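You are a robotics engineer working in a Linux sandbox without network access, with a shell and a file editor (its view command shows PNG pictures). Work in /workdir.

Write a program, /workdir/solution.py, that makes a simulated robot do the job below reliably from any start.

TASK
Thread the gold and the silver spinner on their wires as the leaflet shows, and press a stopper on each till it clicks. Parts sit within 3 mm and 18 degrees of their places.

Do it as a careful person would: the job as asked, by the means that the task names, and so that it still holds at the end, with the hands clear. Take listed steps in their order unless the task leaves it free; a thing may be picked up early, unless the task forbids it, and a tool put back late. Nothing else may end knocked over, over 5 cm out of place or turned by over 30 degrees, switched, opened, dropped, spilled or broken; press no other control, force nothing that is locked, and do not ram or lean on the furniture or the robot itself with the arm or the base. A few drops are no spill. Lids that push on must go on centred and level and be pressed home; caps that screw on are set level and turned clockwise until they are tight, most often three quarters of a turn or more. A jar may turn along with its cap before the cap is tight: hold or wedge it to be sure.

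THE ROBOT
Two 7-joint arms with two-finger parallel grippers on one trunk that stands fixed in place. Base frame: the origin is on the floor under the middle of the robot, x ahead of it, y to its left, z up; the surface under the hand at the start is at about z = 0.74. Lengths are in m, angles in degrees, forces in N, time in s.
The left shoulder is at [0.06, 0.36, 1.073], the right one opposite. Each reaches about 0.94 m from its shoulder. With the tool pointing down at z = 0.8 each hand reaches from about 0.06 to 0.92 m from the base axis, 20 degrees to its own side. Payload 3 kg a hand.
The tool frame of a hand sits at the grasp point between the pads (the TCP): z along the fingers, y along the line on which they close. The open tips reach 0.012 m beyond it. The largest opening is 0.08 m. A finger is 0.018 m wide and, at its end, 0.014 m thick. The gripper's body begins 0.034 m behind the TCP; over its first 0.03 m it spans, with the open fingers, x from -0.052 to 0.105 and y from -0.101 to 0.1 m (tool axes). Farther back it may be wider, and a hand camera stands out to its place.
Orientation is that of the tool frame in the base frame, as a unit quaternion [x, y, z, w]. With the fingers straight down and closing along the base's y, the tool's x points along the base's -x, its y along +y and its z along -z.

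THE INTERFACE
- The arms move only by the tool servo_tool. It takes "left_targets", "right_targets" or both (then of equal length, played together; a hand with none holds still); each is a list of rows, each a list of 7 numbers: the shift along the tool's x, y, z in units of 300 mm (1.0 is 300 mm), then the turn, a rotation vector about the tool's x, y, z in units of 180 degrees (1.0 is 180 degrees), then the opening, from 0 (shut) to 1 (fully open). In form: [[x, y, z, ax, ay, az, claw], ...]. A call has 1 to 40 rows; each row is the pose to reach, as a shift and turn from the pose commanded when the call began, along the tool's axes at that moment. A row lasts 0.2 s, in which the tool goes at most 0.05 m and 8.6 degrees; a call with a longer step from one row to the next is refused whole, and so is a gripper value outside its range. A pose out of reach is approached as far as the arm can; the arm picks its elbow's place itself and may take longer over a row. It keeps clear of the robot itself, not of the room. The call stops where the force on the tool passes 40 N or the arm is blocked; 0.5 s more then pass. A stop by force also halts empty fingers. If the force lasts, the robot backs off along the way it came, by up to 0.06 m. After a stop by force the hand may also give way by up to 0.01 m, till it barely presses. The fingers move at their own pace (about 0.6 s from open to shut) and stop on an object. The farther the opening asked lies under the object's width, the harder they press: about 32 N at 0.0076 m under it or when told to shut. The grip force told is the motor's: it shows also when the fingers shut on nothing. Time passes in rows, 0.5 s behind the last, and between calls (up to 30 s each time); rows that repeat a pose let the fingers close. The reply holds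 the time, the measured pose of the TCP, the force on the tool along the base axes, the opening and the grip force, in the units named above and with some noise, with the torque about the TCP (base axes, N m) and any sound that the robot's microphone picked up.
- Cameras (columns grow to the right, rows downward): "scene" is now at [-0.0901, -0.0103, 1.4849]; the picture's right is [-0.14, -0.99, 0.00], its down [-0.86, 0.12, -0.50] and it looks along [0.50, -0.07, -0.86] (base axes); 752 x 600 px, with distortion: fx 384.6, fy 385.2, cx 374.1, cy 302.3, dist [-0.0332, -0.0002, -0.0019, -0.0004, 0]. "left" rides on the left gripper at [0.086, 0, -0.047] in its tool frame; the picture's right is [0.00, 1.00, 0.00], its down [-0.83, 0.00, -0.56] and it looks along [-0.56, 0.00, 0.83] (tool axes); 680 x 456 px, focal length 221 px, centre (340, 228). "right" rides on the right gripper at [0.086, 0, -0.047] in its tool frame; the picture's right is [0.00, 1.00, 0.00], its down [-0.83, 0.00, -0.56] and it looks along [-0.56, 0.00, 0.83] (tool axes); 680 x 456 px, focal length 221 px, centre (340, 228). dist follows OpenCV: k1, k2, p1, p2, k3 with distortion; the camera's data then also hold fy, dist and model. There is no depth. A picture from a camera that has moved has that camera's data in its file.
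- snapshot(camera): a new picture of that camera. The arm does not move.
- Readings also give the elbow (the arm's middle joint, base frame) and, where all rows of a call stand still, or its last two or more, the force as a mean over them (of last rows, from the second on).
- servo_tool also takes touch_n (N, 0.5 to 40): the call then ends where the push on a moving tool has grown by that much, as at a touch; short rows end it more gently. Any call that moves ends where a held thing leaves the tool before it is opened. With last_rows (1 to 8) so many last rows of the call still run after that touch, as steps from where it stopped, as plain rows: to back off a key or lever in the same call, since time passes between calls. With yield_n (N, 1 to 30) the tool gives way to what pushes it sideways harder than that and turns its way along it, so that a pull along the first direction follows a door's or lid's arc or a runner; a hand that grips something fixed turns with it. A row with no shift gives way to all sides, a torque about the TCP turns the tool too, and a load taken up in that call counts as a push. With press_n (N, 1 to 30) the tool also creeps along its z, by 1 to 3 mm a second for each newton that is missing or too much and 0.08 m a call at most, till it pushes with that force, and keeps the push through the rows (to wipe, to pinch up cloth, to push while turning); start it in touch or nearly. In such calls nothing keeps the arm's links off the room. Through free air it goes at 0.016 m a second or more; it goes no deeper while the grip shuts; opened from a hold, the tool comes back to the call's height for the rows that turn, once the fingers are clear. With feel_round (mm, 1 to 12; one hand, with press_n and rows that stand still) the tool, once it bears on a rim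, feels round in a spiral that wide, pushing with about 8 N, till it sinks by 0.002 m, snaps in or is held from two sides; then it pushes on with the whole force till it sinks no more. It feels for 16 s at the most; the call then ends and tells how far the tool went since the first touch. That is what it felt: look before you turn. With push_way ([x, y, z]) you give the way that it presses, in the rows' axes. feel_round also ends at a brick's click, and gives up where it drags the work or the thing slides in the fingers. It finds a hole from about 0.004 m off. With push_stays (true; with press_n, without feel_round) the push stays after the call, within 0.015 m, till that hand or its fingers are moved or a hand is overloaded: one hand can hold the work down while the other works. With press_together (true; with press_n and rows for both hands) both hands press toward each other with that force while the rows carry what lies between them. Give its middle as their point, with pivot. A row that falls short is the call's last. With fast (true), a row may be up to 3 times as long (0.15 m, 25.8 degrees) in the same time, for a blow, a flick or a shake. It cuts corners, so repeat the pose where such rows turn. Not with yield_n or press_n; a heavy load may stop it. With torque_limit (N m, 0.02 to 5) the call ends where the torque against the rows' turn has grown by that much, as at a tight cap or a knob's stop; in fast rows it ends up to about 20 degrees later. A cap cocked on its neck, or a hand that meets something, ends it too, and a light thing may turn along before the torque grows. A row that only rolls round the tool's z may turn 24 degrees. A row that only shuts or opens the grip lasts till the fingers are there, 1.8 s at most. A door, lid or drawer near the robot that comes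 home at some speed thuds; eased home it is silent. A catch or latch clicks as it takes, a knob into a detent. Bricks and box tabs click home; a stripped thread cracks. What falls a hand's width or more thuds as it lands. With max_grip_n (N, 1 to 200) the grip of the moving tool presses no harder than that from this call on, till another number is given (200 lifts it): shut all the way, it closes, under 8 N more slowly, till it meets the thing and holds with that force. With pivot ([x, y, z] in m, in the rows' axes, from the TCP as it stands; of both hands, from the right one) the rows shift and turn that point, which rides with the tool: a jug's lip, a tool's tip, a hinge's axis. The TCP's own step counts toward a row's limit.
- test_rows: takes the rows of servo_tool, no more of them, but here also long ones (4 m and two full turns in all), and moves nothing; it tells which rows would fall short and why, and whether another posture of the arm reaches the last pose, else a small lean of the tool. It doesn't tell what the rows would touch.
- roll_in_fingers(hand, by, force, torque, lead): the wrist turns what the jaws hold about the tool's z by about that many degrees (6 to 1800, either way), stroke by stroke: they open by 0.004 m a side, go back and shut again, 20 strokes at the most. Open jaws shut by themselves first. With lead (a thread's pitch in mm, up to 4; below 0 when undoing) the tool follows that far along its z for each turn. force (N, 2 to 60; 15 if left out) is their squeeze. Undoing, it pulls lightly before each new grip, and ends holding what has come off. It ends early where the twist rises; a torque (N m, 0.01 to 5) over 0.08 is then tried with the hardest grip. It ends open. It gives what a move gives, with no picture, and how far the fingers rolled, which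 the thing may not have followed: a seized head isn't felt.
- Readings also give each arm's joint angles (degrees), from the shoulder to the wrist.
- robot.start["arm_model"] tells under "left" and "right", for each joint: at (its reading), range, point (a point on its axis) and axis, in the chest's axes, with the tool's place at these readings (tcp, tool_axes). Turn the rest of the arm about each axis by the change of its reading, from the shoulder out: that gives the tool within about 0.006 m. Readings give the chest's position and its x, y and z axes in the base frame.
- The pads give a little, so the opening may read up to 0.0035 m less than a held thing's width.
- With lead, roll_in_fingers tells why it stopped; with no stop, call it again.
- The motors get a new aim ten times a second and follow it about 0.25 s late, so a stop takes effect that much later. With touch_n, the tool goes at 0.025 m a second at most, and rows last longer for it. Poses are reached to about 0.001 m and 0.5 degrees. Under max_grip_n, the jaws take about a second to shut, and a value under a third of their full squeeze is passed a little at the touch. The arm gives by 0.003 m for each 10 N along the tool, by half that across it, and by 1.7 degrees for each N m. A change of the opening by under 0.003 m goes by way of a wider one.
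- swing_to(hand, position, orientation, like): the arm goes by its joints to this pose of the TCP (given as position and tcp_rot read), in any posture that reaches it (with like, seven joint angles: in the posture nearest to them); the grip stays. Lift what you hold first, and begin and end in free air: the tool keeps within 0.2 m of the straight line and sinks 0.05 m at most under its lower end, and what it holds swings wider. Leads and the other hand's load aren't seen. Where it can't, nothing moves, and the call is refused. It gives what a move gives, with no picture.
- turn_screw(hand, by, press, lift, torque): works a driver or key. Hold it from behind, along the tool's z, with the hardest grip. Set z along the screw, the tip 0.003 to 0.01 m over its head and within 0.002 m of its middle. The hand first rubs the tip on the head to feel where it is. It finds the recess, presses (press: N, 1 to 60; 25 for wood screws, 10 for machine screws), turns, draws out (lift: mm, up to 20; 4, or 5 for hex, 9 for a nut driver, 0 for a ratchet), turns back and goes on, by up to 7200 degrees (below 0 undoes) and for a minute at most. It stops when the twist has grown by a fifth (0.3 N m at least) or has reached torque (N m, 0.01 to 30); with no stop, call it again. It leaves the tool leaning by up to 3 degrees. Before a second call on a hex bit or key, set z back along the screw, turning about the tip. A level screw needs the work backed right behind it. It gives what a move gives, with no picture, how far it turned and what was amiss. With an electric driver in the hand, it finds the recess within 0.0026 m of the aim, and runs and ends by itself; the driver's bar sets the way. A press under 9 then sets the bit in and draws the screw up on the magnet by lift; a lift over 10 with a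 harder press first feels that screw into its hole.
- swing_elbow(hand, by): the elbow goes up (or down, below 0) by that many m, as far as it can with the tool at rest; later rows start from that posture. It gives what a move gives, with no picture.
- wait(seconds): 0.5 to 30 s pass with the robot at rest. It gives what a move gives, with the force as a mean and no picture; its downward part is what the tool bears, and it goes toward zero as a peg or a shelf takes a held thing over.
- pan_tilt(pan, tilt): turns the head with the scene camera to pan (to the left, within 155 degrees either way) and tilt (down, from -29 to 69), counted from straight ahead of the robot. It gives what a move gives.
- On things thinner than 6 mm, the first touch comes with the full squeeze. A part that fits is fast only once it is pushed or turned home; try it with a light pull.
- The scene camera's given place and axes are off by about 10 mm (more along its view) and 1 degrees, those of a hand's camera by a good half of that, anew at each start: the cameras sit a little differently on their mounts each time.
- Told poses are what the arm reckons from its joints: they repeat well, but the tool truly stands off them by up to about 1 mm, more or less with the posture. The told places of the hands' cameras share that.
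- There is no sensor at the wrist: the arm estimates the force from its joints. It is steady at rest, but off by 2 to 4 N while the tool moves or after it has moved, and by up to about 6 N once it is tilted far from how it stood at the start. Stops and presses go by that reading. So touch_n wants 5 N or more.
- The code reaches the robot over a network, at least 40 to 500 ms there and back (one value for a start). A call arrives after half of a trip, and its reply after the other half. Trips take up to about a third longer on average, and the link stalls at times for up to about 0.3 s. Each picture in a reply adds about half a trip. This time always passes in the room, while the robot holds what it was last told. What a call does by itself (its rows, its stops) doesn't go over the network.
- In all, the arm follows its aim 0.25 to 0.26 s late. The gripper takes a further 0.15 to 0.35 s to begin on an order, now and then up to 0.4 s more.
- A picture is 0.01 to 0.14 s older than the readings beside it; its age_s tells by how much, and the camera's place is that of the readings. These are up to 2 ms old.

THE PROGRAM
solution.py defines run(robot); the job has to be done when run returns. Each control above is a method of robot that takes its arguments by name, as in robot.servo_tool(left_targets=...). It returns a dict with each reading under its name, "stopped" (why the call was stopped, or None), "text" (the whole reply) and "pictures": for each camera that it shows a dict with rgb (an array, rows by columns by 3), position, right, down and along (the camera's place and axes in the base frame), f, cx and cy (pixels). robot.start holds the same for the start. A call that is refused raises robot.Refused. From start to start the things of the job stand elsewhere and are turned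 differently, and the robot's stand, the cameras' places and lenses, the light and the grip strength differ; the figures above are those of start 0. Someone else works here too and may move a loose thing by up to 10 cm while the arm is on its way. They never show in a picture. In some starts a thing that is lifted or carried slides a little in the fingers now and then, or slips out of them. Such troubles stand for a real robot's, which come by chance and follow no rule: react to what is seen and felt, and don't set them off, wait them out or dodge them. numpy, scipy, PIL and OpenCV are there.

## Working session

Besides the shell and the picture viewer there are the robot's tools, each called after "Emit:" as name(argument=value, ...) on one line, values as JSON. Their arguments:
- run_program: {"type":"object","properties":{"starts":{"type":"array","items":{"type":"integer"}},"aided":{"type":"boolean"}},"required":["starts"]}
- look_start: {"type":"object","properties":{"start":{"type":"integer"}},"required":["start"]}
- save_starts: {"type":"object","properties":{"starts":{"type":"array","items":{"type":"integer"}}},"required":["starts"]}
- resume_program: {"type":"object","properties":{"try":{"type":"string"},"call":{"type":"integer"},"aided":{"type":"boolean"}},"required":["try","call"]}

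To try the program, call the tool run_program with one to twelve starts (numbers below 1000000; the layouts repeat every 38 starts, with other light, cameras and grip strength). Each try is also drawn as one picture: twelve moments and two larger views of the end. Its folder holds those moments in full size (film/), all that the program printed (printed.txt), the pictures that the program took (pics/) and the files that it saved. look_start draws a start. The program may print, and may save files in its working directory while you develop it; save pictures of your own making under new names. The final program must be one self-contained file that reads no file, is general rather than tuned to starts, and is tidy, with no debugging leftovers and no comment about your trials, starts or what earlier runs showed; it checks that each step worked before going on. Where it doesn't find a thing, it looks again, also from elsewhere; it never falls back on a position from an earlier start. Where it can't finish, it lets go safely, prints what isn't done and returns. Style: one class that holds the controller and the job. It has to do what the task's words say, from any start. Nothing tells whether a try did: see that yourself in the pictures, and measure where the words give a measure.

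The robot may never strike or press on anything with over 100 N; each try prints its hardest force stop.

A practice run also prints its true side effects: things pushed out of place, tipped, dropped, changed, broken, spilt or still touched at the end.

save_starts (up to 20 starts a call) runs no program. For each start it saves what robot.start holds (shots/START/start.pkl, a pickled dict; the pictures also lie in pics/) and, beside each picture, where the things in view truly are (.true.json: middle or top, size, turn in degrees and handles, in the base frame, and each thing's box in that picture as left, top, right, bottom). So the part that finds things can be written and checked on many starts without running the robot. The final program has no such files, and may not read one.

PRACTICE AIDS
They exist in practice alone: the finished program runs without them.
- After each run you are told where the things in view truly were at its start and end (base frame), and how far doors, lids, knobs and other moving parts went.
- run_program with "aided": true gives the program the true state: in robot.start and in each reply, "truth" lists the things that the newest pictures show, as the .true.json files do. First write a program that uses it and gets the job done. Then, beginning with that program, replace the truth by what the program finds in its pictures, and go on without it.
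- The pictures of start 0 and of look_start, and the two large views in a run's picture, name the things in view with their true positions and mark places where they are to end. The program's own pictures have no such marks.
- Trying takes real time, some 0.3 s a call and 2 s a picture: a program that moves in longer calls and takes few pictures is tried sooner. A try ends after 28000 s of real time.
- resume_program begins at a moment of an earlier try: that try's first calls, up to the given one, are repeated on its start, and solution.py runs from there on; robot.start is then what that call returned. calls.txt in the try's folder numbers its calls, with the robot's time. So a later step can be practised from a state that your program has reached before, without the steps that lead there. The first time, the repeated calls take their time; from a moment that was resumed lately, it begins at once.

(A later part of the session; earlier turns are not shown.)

```bash
cd /workdir && cat src/10_head.py src/25_kit.py src/27_parts.py src/40_arm.py src/52_relief.py
```

```text
"""Threads the gold and the silver pike spinner on the jig's wires and caps them.

All lengths are in metres and all poses are 4 x 4 matrices in the base frame,
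unless a name or a docstring says otherwise.
"""
import itertools
from types import SimpleNamespace as Record

import cv2
import numpy as np
from scipy import ndimage
from scipy.optimize import least_squares
from scipy.spatial.transform import Rotation

MM = 1e-3
DEG = np.pi / 180
X, Y, Z = np.eye(3)
TABLE = 0.74


# ---------------------------------------------------------------- geometry

def dot(a, b):
    return np.einsum("...i,...i->...", a, b)


def length(vector):
    return np.sqrt(dot(vector, vector))


def unit(vector):
    return vector / (length(vector)[..., None] + 1e-12)


def rotation(vector):
    return Rotation.from_rotvec(vector).as_matrix()


def spun(degrees):
    """Turns about z."""
    return rotation(np.multiply.outer(degrees, DEG * Z))


def rotation_vector(matrix):
    return Rotation.from_matrix(matrix).as_rotvec()


def angle_between(a, b):
    return np.arccos(np.clip(dot(unit(a), unit(b)), -1, 1))


def pose(place=(0, 0, 0), turn=np.eye(3)):
    """One pose, or a batch of them if the place or the turn is a batch."""
    place, turn = np.asarray(place, float), np.asarray(turn, float)
    result = np.zeros(np.broadcast_shapes(place.shape[:-1], turn.shape[:-2]) + (4, 4))
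    result[..., :3, :3], result[..., :3, 3], result[..., 3, 3] = turn, place, 1
    return result


def place_of(frame):
    return frame[..., :3, 3]


def turn_of(frame):
    return frame[..., :3, :3]


def transposed(matrices):
    return np.ascontiguousarray(np.swapaxes(matrices, -1, -2))


def inverse(frame):
    return np.linalg.inv(frame)


def apply(frame, points):
    """Carries a point or rows of points out of a frame, or out of each of a batch."""
    points = np.asarray(points, float)
    if points.ndim == 1:
        return turn_of(frame) @ points + place_of(frame)
    return points @ transposed(turn_of(frame)) + place_of(frame)[..., None, :]


def shifted(frame, shift):
    return pose(place_of(frame) + shift, turn_of(frame))


def altered(record, **changes):
    return Record(**{**vars(record), **changes})


def grid(*axes):
    return np.stack(np.meshgrid(*axes, indexing="ij"), -1).reshape(-1, len(axes))


def spaced(low, high, step):
    return np.linspace(low, high, 1 + int(np.ceil(np.linalg.norm(np.subtract(high, low)) / step)))


# ---------------------------------------------------------------- the bench

def pads_shape(opening):
    edges = np.array([[(9.5, 2, 9.1), (9.5, 7, 9.1)], [(9.5, 9.08, 7), (9.5, 9.08, -4.5)],
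                      [(7.5, 8.15, -5.9), (-6.5, 8.15, -5.9)], [(-8.1, 2, -5.9), (-8.1, 7, -5.9)]])
    return shape([row for side in (-1, 1) for start, end in (edges + Y * opening / 2 / MM) * [1, side, 1]
                  for row in line(start, end, 6)])


def leaflet_panel(left, right, bottom, top, step):
    return frame_lines([u * X + v * LEAFLET_UP for u, v in ((left, bottom), (right, bottom), (right, top), (left, top))],
                       step)


WIRE_X, WIRE_TIP, CHUCK_TOP = 55 * MM, 143 * MM, 47 * MM
LEAFLET_UP = rotation(-30 * DEG * X) @ Z
# The pegs of the right board in millimetres (x, y, top); the left board mirrors them.
PEGS = np.array([(-60, 45, 28), (0, -25, 28), (0, 45, 28), (55, 45, 60), (-60, -25, 38), (60, -25, 27), (-60, -65, 29)])

TABLE_SHAPE = shape(line((-400, -590, 0), (-400, 440, 0), 30) + line((-240, 600, 0), (380, 600, 0), 20)
                    + line((-390, -600, 0), (380, -600, 0), 20))
LEAFLET_SHAPE = shape(leaflet_panel(-210.5, 210.5, 5.5, 320, 30) + leaflet_panel(9.3, 192.4, 16, 84.8, 15))
BOARD_SHAPE = shape(rectangle(0, 0, 7, 99.8, 89.6, 12) + rectangle(0, -79.2, 7.6, 42.7, 7.2, 12))


# ---------------------------------------------------------------- the kit
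# A part's frame has its origin in the middle of the bore, and z up along the bore as it sits on the wire.

def family(name, profile, form, mouths, tilts, leaf=np.empty((0, 3)), waist=0.0):
    """What parts of one form share. Mouths are the open ends (1 is the top), tilts the turns about y at
    which such a part rests, and the waist is the height at which it is gripped."""
    core, half = turned([(1.5, profile[0][1]), *profile, (1.5, profile[-1][1])]), profile[-1][1]
    outside = sparse(np.vstack([core, leaf]), 80)
    middle = (outside.min(0) + outside.max(0)) / 2 * bool(len(leaf))
    inside = sparse(leaf if len(leaf) else core, 40)
    bores = [row for end in mouths for row in ring(1.6, end * (half - 0.9), (end * 90,) * 2, 10, least=0.6)]
    return Record(family=name, profile=profile, shape=form, core=core, leaf=leaf, mouths=mouths, tilts=tilts, waist=waist * MM,
                  detail=altered(form, creases=np.vstack([form.creases, bores])),
                  half=half * MM, radius=max(profile)[0] * MM, outside=outside, middle=middle,
                  inside=0.6 * inside + 0.4 * inside.mean(0), extent=np.linalg.norm(outside - middle, axis=1).max())


def bead(radius, half):
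    profile = [(np.sqrt(radius ** 2 - z ** 2), z) for z in np.linspace(-half, half, 9)]
    return family("bead", profile, shape(ball=radius - 0.2), [1, -1], [0])


def body():
    profile = [(5.3, -13), (6.7, -11), (6.8, -8), (6.75, -4), (6.45, 0), (5.85, 4), (4.95, 8), (2.9, 13)]
    form = shape(ring(2.9, 13, (25, 90), 12) + ring(5.3, -13, (-20, -90), 14), flank(profile, 1.5),
                 stripes=ring(6.7, -8, (0, 0), 28, least=0.15) + ring(6.7, -4, (0, 0), 28, least=0.15))
    return family("body", profile, form, [1, -1], [0, 90], waist=-5)


def stopper():
    form = shape(ring(4.1, 6.5, (45, 90), 14) + ring(5.9, 4.4, (0, 45), 18) + ring(5.9, -6.0, (0, -90), 18),
                 flank([(5.9, -5), (5.9, 4)], 1.5))
    return family("stopper", [(6, -6.5), (6, 4.4), (4.1, 6.5)], form, [-1], [0, 90, 180])


def leaf_points(angles, share=1.0):
    """Points round a blade's leaf in millimetres, at a share of its width."""
    return ([8.6, 0, 0.65] + np.outer(1 - np.cos(angles), [11.1, 0, -17.75])
            + np.outer(share * 11.93 * np.sin(angles) * (1 - 0.23 * np.cos(angles)), Y))


def blade():
    sleeve = [(3.9, -5.4), (3.9, 5.4)]
    corners = leaf_points(np.linspace(0.25, 2 * np.pi - 0.25, 49))
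    face = unit(np.cross(corners[24] - corners[0], Y))
    rim = [row for start, end in itertools.pairwise(corners) for row in line(start, end, 1, face, least=0.15)]
    form = shape(rim + ring(3.9, 5.4, (0, 90), 12) + ring(3.9, -5.4, (0, -90), 12), flank(sleeve, 2))
    leaf = [leaf_points(np.linspace(0, np.pi, 90), share) * MM for share in np.linspace(-1, 1, 35)]
    return family("blade", sleeve, form, [1, -1], [-40, 120], np.vstack([*leaf, block((4, -1, 0), (9, 1, 2), 0.7)]))


def kind(name, its_family, colour):
    """A kind of part; its colour is its usual tint against the table, which varies more if it gleams."""
    return Record(name=f"{name} {its_family.family}", colour=np.array(colour), gleam=its_family.family == "blade",
                  **vars(its_family))


LARGE, MIDDLE, SMALL, BODY, BLADE = bead(8, 7.4), bead(7, 6.4), bead(6, 5.3), body(), blade()
LEAF_WAIST, LEAF_WIDTH = np.array([22, 0, -20.7]) * MM, 24.5 * MM
WIRES = ("gold", "silver")
# The leaflet's steps: what goes on the gold wire and what on the silver one.
STEPS = [
    (kind("red", LARGE, (-0.8, 1.3, 0.9)), kind("green", LARGE, (-0.6, -0.8, 0.35))),
    (kind("brass", BODY, (-0.75, 0.3, 1.25)), kind("nickel", BODY, (-0.25, 0.05, 0.15))),
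    (kind("yellow", MIDDLE, (-0.1, 0.2, 1.6)), kind("white", MIDDLE, (0.3, 0.0, 0.0))),
    (kind("black", SMALL, (-1.3, 0.15, 0.2)), kind("blue", SMALL, (-0.75, -0.3, -0.8))),
    (kind("gold", BLADE, (-0.45, 0.3, 1.35)), kind("silver", BLADE, (-0.1, 0.05, 0.1))),
    (kind("orange", SMALL, (-0.5, 0.8, 1.15)), kind("pink", SMALL, (-0.2, 0.7, 0.0))),
    (kind("grey", stopper(), (-0.3, 0.0, -0.1)),) * 2,
]
BLADE_STEP, DROOP = 4, 9 * DEG
FORK = np.array([18, 0, -1]) * MM  # where the TCP is, in a blade's frame, when the fingers straddle its leaf
FORK_LAG = 8  # the degrees by which the leaf trails the fingers that swing it


def on_wire(jig, wire, height, spin=0.0):
    """The pose of a part on a wire; at spin 0 (degrees) its x points outward, as a blade's has to."""
    return jig @ pose(turn=rotation(np.pi * (1 - wire) * Z)) @ pose(WIRE_X * X + np.multiply.outer(height, Z), spun(spin))


def seat_height(step):
    """How high over the table the middle of a step's part ends."""
    if STEPS[step][0].family == "stopper":
        return WIRE_TIP - 2.5 * MM
    return CHUCK_TOP + sum(2 * sort.half for sort, _ in STEPS[:step]) + STEPS[step][0].half


def jig_shape(counts=(0, 0), topmost=0):
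    """The jig's labels and, with so many parts on each wire, its bare end and so many of the topmost parts."""
    labels, flanks = [], []
    for x, count in zip((-55, 55), counts):
        labels += rectangle(x, -25.4, 25.2, 32.25, 9.72, 5)
        if count < len(STEPS):
            flanks += flank([(1, seat_height(count - 1) / MM + 8 if count else 55), (1, 141)], 3, x)
        for step in range(max(count - topmost, 0), count):
            flanks += flank(np.add(STEPS[step][0].profile, [-0.1, seat_height(step) / MM]), 2, x)
    return shape(labels, flanks)


# ---------------------------------------------------------------- the arms

SIDE = {"left": 1, "right": -1}
FINGERS_DOWN = np.diag([-1.0, 1.0, -1.0])
EASY_POSTURE = [0, -20, 0, 130, 0, 70, 0]  # joint angles in degrees, with the elbow over the shoulder
# Tool poses of the left hand: x, y, z, yaw, pitch.
PARK, HOME = (0.36, 0.36, 1.17, 0, 0), (0.5, 0.2, 1.1, 0, 10)
SURVEY = [HOME, (0.5, 0.32, 0.96, 0, 0), (0.68, 0.33, 0.93, -80, 25), (0.7, 0.3, 0.93, -10, 10),
          (0.68, 0.15, 0.94, -60, -10), (0.7, 0.08, 0.93, 0, 15), (0.55, 0.12, 0.94, 50, 0), (0.5, 0.12, 0.96, 0, 10)]


def attitude(yaw, pitch=0.0):
    """A tool turn, from degrees. At yaw 0 the camera is on the robot's side; pitch turns its gaze downward."""
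    return rotation(np.multiply.outer(yaw, Z * DEG)) @ FINGERS_DOWN @ rotation(np.multiply.outer(pitch, Y * DEG))


def own_side(hand, x, y, z, yaw, pitch):
    """A tool pose given for the left hand, mirrored for the right one."""
    return pose([x, SIDE[hand] * y, z], attitude(SIDE[hand] * yaw, pitch))


def shoulder(hand):
    return np.array([0.06, 0.36 * SIDE[hand], 1.073])


def lean_and_yaw(hand, tool):
    """The tool's lean from straight down (a rotation vector), and its yaw within the wrist's range."""
    along = tool[:3, 2]
    lean = unit(np.cross(-Z, along)) * angle_between(-Z, along)
    across = rotation(-lean) @ tool[:3, 1]
    out = place_of(tool) - shoulder(hand)
    middle = np.arctan2(out[1], out[0]) - SIDE[hand] * 45 * DEG
    return lean, middle + (np.arctan2(-across[0], across[1]) - middle + np.pi) % (2 * np.pi) - np.pi


def way(hand, start, goal, step=0.045):
    """Evenly spaced tool poses after start up to goal, turning the way that the wrist can go."""
    (lean0, yaw0), (lean1, yaw1) = lean_and_yaw(hand, start), lean_and_yaw(hand, goal)
    count = max(1, np.linalg.norm(place_of(goal) - place_of(start)) / step,
                (np.linalg.norm(lean1 - lean0) + abs(yaw1 - yaw0)) / (8.3 * DEG))
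    share = np.linspace(0, 1, 1 + int(np.ceil(count)))[1:, None]
    return pose(place_of(start) + share * (place_of(goal) - place_of(start)),
                rotation(lean0 + share * (lean1 - lean0)) @ rotation((yaw0 + share * (yaw1 - yaw0)) * Z) @ FINGERS_DOWN)


def rows_for(start, poses, opening):
    """The rows that lead through poses; their turns keep growing past half a turn."""
    steps = inverse(start) @ poses
    turns = rotation_vector(turn_of(steps))
    for earlier, turn in itertools.pairwise(turns):
        if length(turn - earlier) > np.pi:
            turn -= 2 * np.pi * unit(turn)
    return np.column_stack([place_of(steps) / 0.3, turns / np.pi, np.full(len(steps), opening / 0.08)]).tolist()


# ---------------------------------------------------------------- the bench as a relief
# A relief holds, for each square millimetre of the floor plan, how many millimetres things rise over the table.

RELIEF_ORIGIN, RELIEF_SIZE, WALL = np.array([0.0, -0.9]), (1300, 1800), 255
PIN, COLLAR = turned([(1.3, 0), (0, 0)]), turned([(4, 15), (0, 15)])


def cells(points):
    index = np.clip(np.rint((points[..., :2] - RELIEF_ORIGIN) / MM).astype(np.int32), 0, np.subtract(RELIEF_SIZE, 1))
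    return index[..., 0], index[..., 1]


def heaped(relief, clouds):
    """The relief with clouds of points heaped on it."""
    relief = relief.copy()
    for points in clouds:
        np.maximum.at(relief, cells(points), np.uint8(np.clip(np.rint((points[..., 2] - TABLE) / MM), 0, WALL)))
    return relief


def clearances(relief, points):
    level = relief[cells(points)]
    return points[..., 2] - TABLE - np.where(level == WALL, 1.0, level * MM)


def headroom(relief, points):
    """How far the lowest of some points is over the relief."""
    return clearances(relief, points).min(-1)


def peg_tops(bench):
    return np.vstack([apply(board, PEGS * [mirror, 1, 1] * MM) for board, mirror in zip(bench.boards, (-1, 1))])


def ground_of(bench):
    """The relief of all that a part can lie on; beside and behind the table it is walled."""
    relief = np.full(RELIEF_SIZE, WALL, np.uint8)
    corners = apply(bench.table, [(-1.2, -0.6, 0), (0.4, -0.6, 0), (0.4, 0.6, 0), (-1.2, 0.6, 0)])
    cv2.fillConvexPoly(relief, np.transpose(cells(corners)[::-1]).astype(np.int32), 0)
    sheet = block((-212, 0, 0), (212, 0, 320), 0.7) @ np.array([X, Y, LEAFLET_UP])
    return heaped(relief, [apply(bench.leaflet, sheet), apply(bench.jig, block((-100, -37.5, 25), (100, 37.5, 25), 0.7)),
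                           apply(np.array(bench.boards), block((-100, -90, 9), (100, 90, 9), 0.7)),
                           COLLAR + peg_tops(bench)[:, None] * [1, 1, 0] + TABLE * Z])


def obstacles(bench, clouds, wires=(0, 1)):
    """Reliefs of the bench with its pegs, wires and further clouds, widened by each of the hand's margins."""
    tops = peg_tops(bench)[:, None]
    posts = tops[tops[:, 0, 2] > TABLE + 50 * MM] + turned([(3.5, -14), (0, -14)])
    chucks = [apply(on_wire(bench.jig, wire, CHUCK_TOP), turned([(9.5, 0), (0, 0)])) for wire in (0, 1)]
    tips = [apply(on_wire(bench.jig, wire, WIRE_TIP), PIN) for wire in wires]
    relief = heaped(bench.ground, [PIN + tops, posts, *chucks, *tips, *clouds])
    return {margin: cv2.dilate(relief, cv2.getStructuringElement(cv2.MORPH_ELLIPSE, (2 * margin + 1,) * 2))
            for margin in (1, 3, 6, 14)}
```

```bash
cd /workdir && cat dev/trace.py dev/exp9.py dev/plan1.py dev/sub.py dev/rep.py; cat dev/seg.sh
```

```text
# ---- development tracing (not part of the final program)
import sys,pickle,time,functools,traceback,warnings
warnings.simplefilter('ignore',RuntimeWarning)
np.set_printoptions(precision=1,suppress=True,linewidth=200)
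cv2.setNumThreads(1)
_LIMIT=1300; _J=None; _shots=[]; _n=[0]; _truth={}
def _log(*a): print('%4d %5.0f'%(_n[0],_J.reading['time_s'] if _J else 0),*a,flush=True)
def _p(P): return '%s t%.0f y%.0f'%(place_of(P)*1e3,angle_between(P[:3,2],Z)/DEG,np.arctan2(P[1,0],P[0,0])/DEG)
def _true(sort,near):
    c=[t for t in _truth.get('now',[]) if t['name'].replace('spinner ','').replace('wire ','grey ')==sort.name]
    return min(c,key=lambda t:length(near-t['centre'])) if c else None
def _err(s,T=np.eye(4)):
    m=apply(T,middle_of(s)); t=_true(s.sort,m)
    return ' TRUE err %s t%d y%d'%((m-t['centre'])@turn_of(T)*1e3,t['tilt'],t['yaw']) if t else ''
def _wrap(name,say,cls=None):
    f=getattr(cls,name) if cls else globals()[name]
    @functools.wraps(f)
    def g(*a,**k):
        t0=time.process_time(); r=f(*a,**k); m=say(r,*a,**k)
        if m: _log(name,m,'(%.0fs)'%(time.process_time()-t0) if time.process_time()-t0>3 else '')
        return r
    setattr(cls,name,g) if cls else globals().__setitem__(name,g)
def _pitch(T): return round(np.arctan2(T[2,0],-T[2,2])/DEG)
def _dump(tag,**k): pickle.dump((tag,_n[0],k),open('log.pkl','ab'))
def _ss(s): return (s.sort.name,s.pose)
def _state(J): return dict(mounts=J.mounts,gains=J.gains,hand=J.hand,opening=J.opening,surveys=J.surveys,bench=J.bench and {k:v for k,v in vars(J.bench).items() if k!='ground'},loose=[_ss(s) for s in J.loose],stacks=[[_ss(s) for s in st] for st in J.stacks],held=J.held and _ss(J.held))
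_wrap('plan_carry',lambda p,*a:'NONE' if not p else '%s c%.1f(%.1f,%.1f) p%d>%d w%d o%s'%(p.hand[0],p.cost,p.pick.cost,p.place.cost,_pitch(p.pick.tool),_pitch(p.place.tool),p.width*1e3,place_of(inverse(p.grip))[::2]*1e3))
_wrap('sight',lambda s,k,c,V,*a:sys._getframe(2).f_code.co_name=='observe' and '%.2f/%.2f b%.2f %s%s'%(s.rating,rated(s.sort,s.pose,V[-1:]).rating,bore_evidence(s.sort,s.pose[None],V)[0],_p(s.pose),_err(s)))
_wrap('sight_on_wire',lambda s,step,w,*a:'%s %.2f dz%.1f %s%s'%(s.sort.name,s.rating,(s.pose[2,3]-TABLE-seat_height(step))*1e3,_p(s.pose),_err(s)))
_wrap('sight_in_hand',lambda s,h,*a:'%.2f moved %s turned %s%s'%(s.rating,(place_of(s.pose)-place_of(h.pose))*1e3,rotation_vector(turn_of(s.pose)@turn_of(h.pose).T)/DEG,_err(s,_J.tool())))
_wrap('find_parts',lambda F,W,*a:'%d of %d '%(len(F),len(W))+' '.join('%s:%.2f'%(f.sort.name[:4],f.rating) for f in F if f.rating<.45))
_wrap('place_jig',lambda r,J,jig:_p(jig),SpinnerJob)
_wrap('fit_jig',lambda r,J,v:'%s %.2f %s'%(r,score(J.jig_form(),J.bench.jig[None],v)[0],_p(J.bench.jig)),SpinnerJob)
_wrap('can_reach',lambda r,*a:not r and 'NO',SpinnerJob)
_wrap('set_jaws',lambda r,J,o,**k:not o and 'width %.1f F%s'%(J.read('gripper_width')*1e3,J.read('wrist_force')),SpinnerJob)
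class _Robot:
    def __init__(s,r): s.r=r; s.start=r.start; s.Refused=r.Refused; s.track=[]
    def __getattr__(s,name):
        def f(**k):
            r=getattr(s.r,name)(**k); _n[0]+=1
            if name=='snapshot':
                _truth['now']=r.get('truth',[]); p=r['pictures'][k['camera']]; fr=sys._getframe(1); fr=fr.f_back if fr.f_code.co_name=='look' else fr
                _dump('shot',by=fr.f_code.co_name,picture={**p,'rgb':cv2.imencode('.png',p['rgb'])[1]},tool=_J.tool(),width=_J.read('gripper_width'),truth=_truth['now'],**_state(_J))
            elif name=='servo_tool':
                s.track.append((r[_J.hand+'_position'][2]*1e3,r[_J.hand+'_wrist_force']))
                if r['stopped'] or r.get('heard'): _log('  !',(r['stopped'] or '').replace('the force on the tool','F').split(';')[0][11:75],r.get('heard'),np.array(r[_J.hand+'_position'])*1e3,r[_J.hand+'_wrist_force'])
            elif name=='test_rows' and 'short' in r['text']: _log('  ',r['text'][:150])
            return r
        return f
_creep=SpinnerJob.creep
def _c(J,*a,**k):
    J.robot.track=[]; r=_creep(J,*a,**k); T=J.robot.track; _log('creep',r,' '.join('%.1f:%.0f/%.0f'%(z,f[2]-T[0][1][2],length(np.subtract(f,T[0][1])[:2])) for z,f in T)); return r
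SpinnerJob.creep=_c
_add=SpinnerJob.add_part
def _a(J,wire):
    if _n[0]>_LIMIT: raise LookupError('dev limit')
    _log('=====',STEPS[len(J.stacks[wire])][wire].name); _dump('state',time=J.reading['time_s'],at=J.reading['left_position']+J.reading['right_position'],**_state(J)); return _add(J,wire)
SpinnerJob.add_part=_a
def _restore(J,k):
    K={s.name:s for st in STEPS for s in st}; S=lambda a:Record(sort=K[a[0]],pose=a[1],rating=.5)
    J.mounts,J.gains,J.hand,J.opening,J.surveys=k['mounts'],k['gains'],k['hand'],k['opening'],k['surveys']
    J.bench=Record(**k['bench']); J.place_jig(J.bench.jig); J.loose=[S(a) for a in k['loose']]; J.stacks=tuple([S(a) for a in st] for st in k['stacks']); J.held=k['held'] and S(k['held'])
def _records(path):
    with open(path,'rb') as f:
        while f.peek(1): yield pickle.load(f)
def _main(J): J.run()
def run(robot):
    global _J
    if 'arm_model' not in robot.start or robot.start.get('time_s',9)>1: robot.start={**robot.wait(seconds=.5),'pictures':pickle.load(open('/workdir/shots/0/start.pkl','rb'))['pictures']}
    out=sys.stdout; sys.stdout=open('out.txt','w'); _J=J=SpinnerJob(_Robot(robot))
    try:
        if robot.start['time_s']>1:
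            import glob
            at=robot.start['left_position']+robot.start['right_position']
            C=[(length(np.subtract(k['at'],at)),n,k) for d in open('/workdir/dev/resume.txt').read().split() for t,n,k in _records(f'/workdir/runs/{d}/log.pkl') if t=='state']
            d,_n[0],k=min(C,key=lambda c:c[0]); _log('resumed',d); _restore(J,k)
        _main(J)
    except Exception: print(traceback.format_exc()); print('CRASH',traceback.format_exc()[-300:],file=out)
    finally: _log('END cpu %.0f'%time.process_time(),[len(s) for s in J.stacks]); _dump('state',time=J.reading['time_s'],at=J.reading['left_position']+J.reading['right_position'],**_state(J)); sys.stdout=out
def _drag(J,top,vec,force,without,opening=0.0):
    R=J.reliefs(without=without); yaw,pitch=grid(np.arange(0,360,15),[0]).T
    tools=pose(top+17*MM*Z,attitude(yaw,pitch)); J.opening=opening
    st=J.choose_stance(tools,0,0.002,R); J.travel(shifted(st.tool,.02*Z)); J.reach(st.tool,.005); J.creep(.014,.001,force)
    J.robot.track=[]
    for k in range(3): J.shift(vec/3,.003); _log('   F',J.read('wrist_force'),J.read('position')*1e3)
    J.shift(.03*Z); J.look_at(top,.1)
def _main(J):
    J.survey()
    for name in ('silver blade','gold blade'):
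        b=next(p for p in J.loose if p.sort.name==name); J.use('left' if b.pose[1,3]>0 else 'right'); J.look_at(middle_of(b),.1); t=_true(b.sort,middle_of(b)); _log('before',name,t['centre'],t['yaw'],t['tilt'])
        R=J.reliefs(without=b)[3]; V=[.045*spun(a)@X for a in range(0,360,15)]; v=min(V,key=lambda v:sum((R[cells(cloud_of(b)+v*s)]>0).sum() for s in (.3,.6,1))+v[0])
        _drag(J,apply(b.pose,LEAF_WAIST*.8)+2*MM*Z,v,4,b); t=_true(b.sort,middle_of(b)); _log('after',v*1e3,t['centre'],t['yaw'],t['tilt'])
    jt=lambda:[(t['centre'],t['yaw']) for t in _truth['now'] if 'jig' in t['name']]
    for force in (10,22):
        v=J.look_at(place_of(J.bench.jig),.24); J.check_jig(v); _log('jig',jt())
        d=J.bench.jig[:3,0]; d=-d*np.sign(d[0])
        try: _drag(J,apply(J.bench.jig,[0,.028,.025]),.015*d,force,None)
        except RuntimeError as e: _log(e)
        J.look_at(place_of(J.bench.jig),.24); _log('jig after',force,.015*d*1e3,jt())
exec(open('/workdir/dev/lib.py').read())
for s in sorted(int(f[:-4]) for f in os.listdir('dev/cases'))[int(sys.argv[1])::2] if len(sys.argv[1])==1 else eval(sys.argv[1]):
    b,L=case(s)
    for w in (0,1):
        f=[f for f in L if f.sort is STEPS[4][w]]
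        if not f: continue
        f=f[0]; C=[cloud_of(g) for g in L if g is not f and (any(g.sort is d for st in STEPS[5:] for d in st) or g.sort is STEPS[4][1])]+stack_clouds(b.jig,[4+w,4]); R=obstacles(b,C)
        G=wire_goal(b.jig,w,4,obstacles(b,C,[1-w])); o=[]
        for k in range(4):
            p=plan_carry([true_hold(f)],R,G,lambda h,t:0)
            if p and p.pick.cost<6: o and o.append('DIRECT '+describe(p)); break
            q=plan_carry(rough_holds(f),R,table_goal(b,R,place_of(f.pose),.02,0),lambda h,t:0); o.append('d %s r %s'%(p and '%.0f'%p.pick.cost,q and '%.0f/%.0f'%(q.pick.cost,q.cost)))
            if q and q.pick.cost<6: break
            t0=time.time(); st=plan_slide(f,R,lambda h,t:0)
            if not st: o.append('NOSLIDE'); break
            M=st.tool[-1]@inverse(st.tool[0]); m0=middle_of(f); f.pose=M@f.pose
            o.append('slide %s c%.1f lean%.0f %s %.0f (%.0fs)'%(st.hand[0],st.cost,lean_of(st.tool[0]),np.rint((middle_of(f)-m0)[:2]*1e3),p6(M)[5],time.time()-t0))
        if o: print(s,f.sort.name,'t%d'%tilt(f.pose),' | '.join(o),flush=True)
def sub(f,a,b):
    import glob
    f=glob.glob(f'/workdir/src/{f}*')[0] if f[0].isdigit() else f
    s=open(f).read(); assert s.count(a)==1,(f,a,s.count(a)); open(f,'w').write(s.replace(a,b))

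def cut(f,a,b,new):
    import glob
    f=glob.glob(f'/workdir/src/{f}*')[0] if f[0].isdigit() else f
    s=open(f).read(); assert s.count(a)==1,(f,a,s.count(a)); i=s.index(a); j=s.index(b,i+1) if b else len(s); open(f,'w').write(s[:i]+new+s[j:])
exec(open('/workdir/dev/lib.py').read())
import re
for d in sorted(sum((glob.glob('runs/'+a+'*') for a in sys.argv[1:]),[])):
    L=open(d+'/out.txt').read().split('\n'); o=[]; cur=''; 
    for l in L:
        if '=====' in l:
            name=l.split('===== ')[1]
            if name==cur and 'stop' not in name: o.append('again %s@%s'%(name,l.split()[0]))
            cur=name; n=l.split()[0]
        elif l.startswith(('Setback','Not','Trace')) or 'Error' in l: o.append('[%s] %s'%(n,l.replace('Setback: ','')[:110]))
        elif ' END ' in l: o.insert(0,' '.join(l.split()))
    dz=[float(x) for x in re.findall(r' dz(\S+)',' '.join(L))]
    print(d[5:],'; '.join(o),'| NO',sum('can_reach NO' in l for l in L),'miss',sum('creep False' in l for l in L),'dz %.1f..%.1f'%(min(dz+[0]),max(dz+[0])))
# seg.sh run from to [pattern to drop]
awk -v a=$2 -v b=$3 '{if($1+0>0)n=$1+0; if(n>=a&&n<=b)print}' runs/$1/out.txt | grep -v -E "plan_carry NONE|place_jig|${4:-xxxx}" | awk '/plan_carry/{p=$0;next} {if(p)print p; p=""; print}' | sed -E 's/ +/ /g; s/TRUE err/E/' | cut -c1-${W:-130}
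```

```bash
cd /workdir && cat src/55_find.py src/50_scene.py
```

```text
# ---------------------------------------------------------------- finding the parts
# A sighting holds a part's sort and pose, and a rating of how well the views bear it out.

def cloud_of(sighting):
    return apply(sighting.pose, np.vstack([sighting.sort.core, sighting.sort.leaf]))


def middle_of(sighting):
    return apply(sighting.pose, sighting.sort.middle)


def over_ground(bench, points):
    """The places, straight over or under some points, at which a resting part's middle would be."""
    return points * [1, 1, 0] + np.multiply.outer(TABLE + (bench.ground[cells(points)] + 7.0) * MM, Z)


def find_spots(views, bench):
    """Places where most views agree that something small lies, the most striking first."""
    xs, ys = spaced(-0.39, 0.39, 2 * MM), spaced(-0.59, 0.59, 2 * MM)
    points = over_ground(bench, apply(bench.table, grid(xs, ys, [0]))).reshape(len(xs), len(ys), 3)
    layers = []
    for view in views:
        colours = colours_at(view, points)
        colours[np.linalg.norm(points - place_of(view.camera), axis=-1) > 0.55] = np.nan
        nearest = ndimage.distance_transform_edt(np.isnan(colours[..., 0]), return_distances=False, return_indices=True)
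        usual = cv2.medianBlur(np.uint8(np.nan_to_num(colours[tuple(nearest)])), 25)
        layers.append(np.linalg.norm(tint(colours) - tint(usual), axis=-1))
    count = np.isfinite(layers).sum(0)
    agreed = np.take_along_axis(np.sort(layers, axis=0), count[None] * 2 // 5, axis=0)[0]
    contrast = cv2.GaussianBlur(np.nan_to_num(agreed) * (count > 1), (0, 0), 1.7)
    strokes = [cv2.line(np.zeros((33, 33), np.uint8), 16 - end, 16 + end, 1)
               for end in np.rint(16 * spun(np.arange(0, 180, 7.5))[:, :2, 0]).astype(int)]
    contrast -= np.max([cv2.morphologyEx(contrast, cv2.MORPH_OPEN, stroke) for stroke in strokes], axis=0)
    along, behind, _ = np.moveaxis(apply(inverse(bench.leaflet), points), -1, 0)
    in_reach = np.min([length(points - shoulder(hand)) for hand in SIDE], axis=0) < 1.0
    possible = in_reach & ((behind < -4 * MM) | (np.abs(along) > 216 * MM))
    peaks = (contrast == cv2.dilate(contrast, np.ones((7, 7)))) & (contrast > 0.05) & possible
    return points[peaks][np.argsort(-contrast[peaks])[:60]]


def shows(view, points, ground):
    """Whether most of some points are in a view's picture, with no ground in the way."""
    points = np.atleast_2d(points)
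    rays = np.linspace(points + 2 * MM * Z, place_of(view.camera), 100, axis=1)
    return np.mean(in_picture(view, points) & (headroom(ground, rays) > 0)) > 0.6


def nearest_windows(views, centre, radius, count, ground):
    """Windows on a place from the closest views that show it."""
    showing = [view for view in views if shows(view, centre, ground)]
    showing.sort(key=lambda view: length(place_of(view.camera) - centre))
    return windows(showing[:count], centre, radius)


def clear_views(sighting, views, ground):
    return [view for view in views if shows(view, apply(sighting.pose, sighting.sort.inside), ground)]


def tints_at(points, centre, radius, views):
    """The tints of points, with their lightness counted from that of a circle round them."""
    return np.nanmedian([tint(colours_at(view, points)) - np.nanmedian(tint(colours_at(view, centre + circle(radius, 16)))[:, 0]) * X
                         for view in views], axis=0)


def off_colour(sort, tints, evenly_lit=True):
    """The squared distance of tints from a sort's, in units of their usual spread; lightness tells in even light alone."""
    spread = ([0.15 if evenly_lit else np.inf, 0.1, 0.14] + 0.15 * np.abs(sort.colour)) * (1 + sort.gleam * np.array([1.5, 0, 0.3]))
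    return np.nan_to_num(np.sum(((tints - sort.colour) / spread) ** 2, axis=-1), nan=50)


def bore_evidence(sort, frames, views):
    """How dark the bore shows where a batch of poses puts it; below zero if it ought to show and doesn't."""
    total = np.zeros(len(frames))
    for view, end in itertools.product(views, sort.mouths):
        hole, lip = (tint(colours_at(view, apply(frames, circle(radius * MM, 8) + end * (sort.half - depth * MM) * Z)))[..., 0]
                     for radius, depth in ((0.8, 0.7), (3.3, 0.2)))
        facing = end * np.sum(frames[:, :3, 2] * unit(place_of(view.camera) - place_of(frames)), axis=1)
        total += np.clip(2.5 * facing - 0.6, 0, 1) * np.nan_to_num(np.tanh(np.percentile(lip, 35, axis=1) - hole.mean(1)) - 0.15)
    return total


def bore_turned(sort, frame, views, within=90):
    """A bead's pose, leant by up to so many degrees to where its bore shows best, and the evidence for that."""
    leans = grid(*[spaced(-within, within, within / 15)] * 2, [0])
    frames = frame @ pose(turn=rotation(leans[length(leans) <= within] * DEG))
    evidence = bore_evidence(sort, frames, views)
    return frames[evidence.argmax()], evidence.max()


def rest_poses(sort, tilt, places, ground, step=15):
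    """Poses in which a part lies at a tilt with its middle over these places."""
    turns = spun(np.arange(0, 360, step if tilt % 180 else 360)) @ rotation(tilt * DEG * Y)
    frames = (pose(places[:, None], turns) @ pose(-sort.middle)).reshape(-1, 4, 4)
    lifts = TABLE + ground[cells(apply(frames, sort.middle))] * MM - apply(frames, sort.outside)[..., 2].min(1)
    return shifted(frames, np.outer(lifts, Z))


def on_peg(frame, bench):
    return length((peg_tops(bench) - place_of(frame))[:, :2]).min() < 5 * MM


def rated(sort, frame, views, evenly_lit=True):
    colour = np.nanmedian(tints_at(apply(frame, sort.inside), apply(frame, sort.middle), sort.extent + 8 * MM, views), axis=0)
    rating = score(sort.shape, frame[None], views)[0] - 0.02 * off_colour(sort, colour, evenly_lit)
    return Record(sort=sort, pose=frame, rating=rating)


def hovering(sort, frame, ground):
    """How far a pose has a part over the ground; below zero, how far it has it sunk."""
    outside = apply(frame, sort.outside)
    sunk = TABLE + ground[cells(outside)].min() * MM - outside[:, 2].min()
    return -sunk if sunk > 0 else max(headroom(ground, outside) - MM, 0)


def sight(sort, spot, views, bench, spread):
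    """The best sighting of a resting part within spread of a spot."""
    closest = min(views, key=lambda view: project(view, spot)[1])
    pixel, ray = project(closest, spot)[1] / closest.f, spot - place_of(closest.camera)
    step = sort.extent / 6 + MM
    places = spot + grid(*[spaced(-spread, spread, step)] * 2, [0])
    options = []
    for tilt in sort.tilts:
        slack = np.array([4 * MM, 4 * MM, *((3 * MM, 0.3, 0.3) if len(sort.leaf) else (0.6 * MM, 0, 0)), 0.2])
        frame, outline_score = fit(sort.shape, rest_poses(sort, tilt, places, bench.ground), views, slack,
                                   reach=max(0.6 * step / pixel, 1.5), keep=40)
        for _ in range(2):
            if abs(lift := hovering(sort, frame, bench.ground)) > 0.5 * MM and len(sort.leaf):
                frame, outline_score = fit(sort.shape, shifted(frame, -lift * ray / ray[2]), views,
                                           slack * [1, 1, 0, 1, 1, 1], reach=2)
        doubt = 0.02 * max(abs(hovering(sort, frame, bench.ground)) / MM - 2, 0) + max(abs(frame[2, 1]) - 0.3, 0) / 2
        bore = bore_evidence(sort, frame[None], views)[0] / len(views)
        options.append((outline_score - doubt + bore / 2 + 0.04 * (tilt == sort.tilts[0]), frame, doubt))
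    _, frame, doubt = max(options, key=lambda option: option[0])
    if sort.family == "bead" and not on_peg(frame, bench):
        rolled, _ = bore_turned(sort, frame, views)
        frame = rolled if angle_between(rolled[:3, 2], Z) > 18 * DEG else frame
    sighting = rated(sort, frame, views)
    return altered(sighting, rating=sighting.rating - doubt)


def in_doubt(sighting, views, bench):
    """Whether it takes a look from another side to tell how a resting part lies."""
    sort, tilted = sighting.sort, sighting.pose[2, 2] < 0.95
    bore_tells = (sort.family == "bead" and not on_peg(sighting.pose, bench)) or (sort.family == "stopper" and tilted)
    return (len(clear_views(sighting, views, bench.ground)) < 2 or (tilted and len(views) < 4)
            or (bore_tells and bore_evidence(sort, sighting.pose[None], views)[0] < 0.35))


def sight_on_wire(step, wire, jig, views):
    """The best sighting of a step's part on its wire, from a little under its seat to well over it."""
    sort = STEPS[step][wire]
    heights, spins = grid(seat_height(step) + spaced(-3, 15, 1.5) * MM, np.arange(0, 360, 5 if len(sort.leaf) else 360)).T
    near = windows(views, place_of(on_wire(jig, wire, heights.mean())), 2 * sort.extent + 20 * MM)
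    slack = [0.3 * MM, 0.3 * MM, 2 * MM, 0.02, 0.02, 0.1]
    droop = pose(turn=rotation(DROOP * (step == BLADE_STEP) * Y))
    frame, _ = fit(sort.shape, on_wire(jig, wire, heights, spins) @ droop, near, slack, reach=2)
    return rated(sort, frame, near, evenly_lit=False)


def sight_in_hand(held, view, slide, pitch):
    """Fits a sighting in the tool frame to a view, given how far it may have slid and turned (in degrees)."""
    sort, ray = held.sort, unit((place_of(held.pose) - place_of(inverse(view.tool) @ view.camera)) * [1, 0, 1])
    axes = pose(place_of(held.pose), np.column_stack([ray, Y, np.cross(ray, Y)]))
    own = inverse(axes) @ held.pose
    near = windows([altered(view, camera=inverse(view.tool @ axes) @ view.camera)], apply(own, sort.middle),
                   sort.extent + 15 * MM)
    slides, pitches = grid(spaced(-slide, slide, MM), spaced(-pitch, pitch, 10)).T
    guesses = pose(np.outer(slides, Z), rotation(np.outer(pitches, Y) * DEG)) @ own
    frame, rating = fit(sort.detail, guesses, near, [0, 0.3 * MM, 0.2 * MM, 0.01, 0.004 * pitch, 0.01], reach=1.5)
    frame = axes @ frame
    return altered(held, pose=shifted(frame, -frame[1, 3] * Y), rating=rating)


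def overlap(one, other):
    """Whether two sightings claim the same room."""
    first, second = (apply(sighting.pose, sighting.sort.inside) for sighting in (one, other))
    return np.linalg.norm(first[:, None, :2] - second[:, :2], axis=-1).min() < 2 * MM or (
        np.linalg.norm((place_of(one.pose) - place_of(other.pose))[:2]) < 7 * MM)


def sightings_at(spot, sorts, views, bench):
    """What may lie at a spot: sightings of the sorts whose colour is there, if in plain view and off the wires."""
    near = nearest_windows(views, spot, 45 * MM, 4, bench.ground)
    wires = apply(bench.jig, [-WIRE_X * X, WIRE_X * X])
    if len(near) > 1:
        tints = tints_at(spot + grid(*[spaced(-6, 6, 3)] * 2, [0, 6]) * MM, spot, 25 * MM, near)
        for sort in sorts:
            if off_colour(sort, tints).min() < 6:
                seen = sight(sort, spot, near, bench, 4 * MM + 0.65 * sort.extent)
                if clear_views(seen, near, bench.ground)[1:] and length((wires - middle_of(seen))[:, :2]).min() > 11 * MM:
                    yield seen


def find_parts(sorts, views, bench, refuted, known=(), place=None):
    """The known sightings and more, for as many of the sorts as show anywhere or, plainly, round a place.

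    Refuted sightings count against their like.
    """
    def merit(sighting):
        return sighting.rating - 0.1 * sum(old.sort is sighting.sort and overlap(old, sighting) for old in refuted)

    def choose(least):
        wanted, found = list(sorts), list(known)
        for sighting in sorted(candidates, key=lambda sighting: -merit(sighting) - 8 * sighting.sort.extent):
            places = [k for k, sort in enumerate(wanted) if sort is sighting.sort]
            if places and merit(sighting) > least and not any(overlap(sighting, other) for other in found):
                del wanted[places[0]]
                found.append(sighting)
        return found, {sort.name: sort for sort in wanted}.values()

    sheet = apply(bench.leaflet, grid([-212, 212], [0], [30, 322]) @ np.array([X, Y, LEAFLET_UP]) * MM)
    views = [altered(view, hidden=view.hidden | covered(view, sheet)) for view in views]
    candidates, spots = [], find_spots(views, bench)
    if place is not None:
        spots = [over_ground(bench, place), *spots[length((spots - place)[:, :2]) < 0.2]]
    for spot in spots:
        sure, open_sorts = choose(0.5)
        if open_sorts and all(length((cloud_of(sighting) - spot)[:, :2]).min() > 3 * MM for sighting in sure):
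            candidates += sightings_at(spot, open_sorts, views, bench)
    return choose(0.22 if place is None else 0.27)[0]


# ---------------------------------------------------------------- finding the fixtures

FLAT = [10 * MM, 10 * MM, 0, 0, 0, 3 * DEG]


def standing(xs, ys, yaws):
    """Poses on the table for all combinations of these places and yaws (in degrees)."""
    rows = grid(xs, ys, [TABLE], yaws)
    return pose(rows[:, :3], spun(rows[:, 3]))


def find_fixture(form, guesses, views):
    """Searches the two highest views for a large thing, then fits it to all."""
    highest = sorted(views, key=lambda view: -view.camera[2, 3])[:2]
    rough, _ = fit(form, guesses, highest, FLAT, reach=5)
    return fit(form, shifted(rough, grid(spaced(-12, 12, 3), spaced(-12, 12, 3), [0]) * MM), views, FLAT, keep=10)


def find_fixtures(views):
    """The table, the leaflet, the left and the right board and the jig, or None if one of them doesn't show."""
    jigs = [jig for view in views for jig, quality in [find_jig(view, jig_shape())] if quality > 0.3]
    if not jigs:
        return None
    found = [find_fixture(TABLE_SHAPE, standing(spaced(0.45, 1.0, 0.01), spaced(-0.3, 0.3, 0.01), [-3, 0, 3]), views)]
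    x, y, _ = place_of(found[0][0])
    found.append(find_fixture(LEAFLET_SHAPE, standing(x + spaced(0.05, 0.3, 0.012), y + spaced(-0.2, 0.2, 0.012),
                                                      spaced(-108, -72, 3)), views))
    for side in (1, -1):
        found.append(find_fixture(BOARD_SHAPE, standing(x + spaced(-0.18, 0.15, 0.012), y + side * spaced(0.1, 0.42, 0.012),
                                                        spaced(-120, -60, 6)), views))
    (table, leaflet, *boards, jig), scores = zip(*found, fit(jig_shape(), jigs, views, FLAT))
    return Record(table=table, leaflet=leaflet, boards=boards, jig=jig) if min(scores) > 0.3 else None


def table_white(views):
    """The gains that make the table grey in these views."""
    points = grid(spaced(0.4, 0.8, 0.02), spaced(-0.52, 0.44, 0.02), [TABLE])
    colours = np.vstack([colours_at(view, points) for view in views]) + 1
    return np.nanmedian(colours.mean(1, keepdims=True) / colours, axis=0)


def colours_at(view, points):
    """The colours that points have in a view; NaN where they are hidden."""
    pixels = project(view, points)[0]
    layers = [ndimage.map_coordinates(view.rgb[..., k], [pixels[..., 1], pixels[..., 0]], np.float32, order=1)
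              for k in range(3)]
    return np.where(pixel_index(view, pixels)[2][..., None], np.stack(layers, -1), np.nan)


def tint(colours):
    """Log lightness, redness and yellowness."""
    return np.log(colours + np.float32(4)) @ np.float32([[0.35, 1, 0.5], [0.5, -1, 0.5], [0.15, 0, -1]])


def label_guesses(view):
    """Poses of the jig that would put its gold label on a yellow patch of the view."""
    _, red, yellow = np.moveaxis(tint(cv2.blur(view.rgb, (3, 3))), -1, 0)
    mask = cv2.morphologyEx(np.uint8((yellow > 0.7) & (red < 0.5) & ~view.hidden), cv2.MORPH_CLOSE, np.ones((5, 5)))
    _, _, stats, centres = cv2.connectedComponentsWithStats(mask)
    rays = np.insert((centres[1:] - view.centre) / view.f, 2, 1, axis=1) @ turn_of(view.camera).T
    depths = (TABLE + 25 * MM - view.camera[2, 3]) / rays[:, 2]
    areas = stats[1:, cv2.CC_STAT_AREA] * (depths / view.f / MM) ** 2
    labels = (place_of(view.camera) + depths[:, None] * rays)[(depths > 0) & (areas > 200) & (areas < 3000)]
    turns = spun(np.arange(0, 360, 4))
    offsets = pose(grid(spaced(43, 67, 4), [25.4], [-25]) * MM)
    return (pose(labels[:, None, None], turns[:, None]) @ offsets).reshape(-1, 4, 4)


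def find_jig(view, form, former=None):
    """The jig's pose and score from one view; it is sought only as far from a former pose as a hand might push it."""
    guesses = label_guesses(view)
    if former is not None:
        guesses = guesses[(length(place_of(guesses) - place_of(former)) < 0.13) & (guesses[:, :3, 0] @ former[:3, 0] > 0.5)]
    return fit(form, guesses, [view], FLAT, reach=4) if len(guesses) else (None, 0.0)
```

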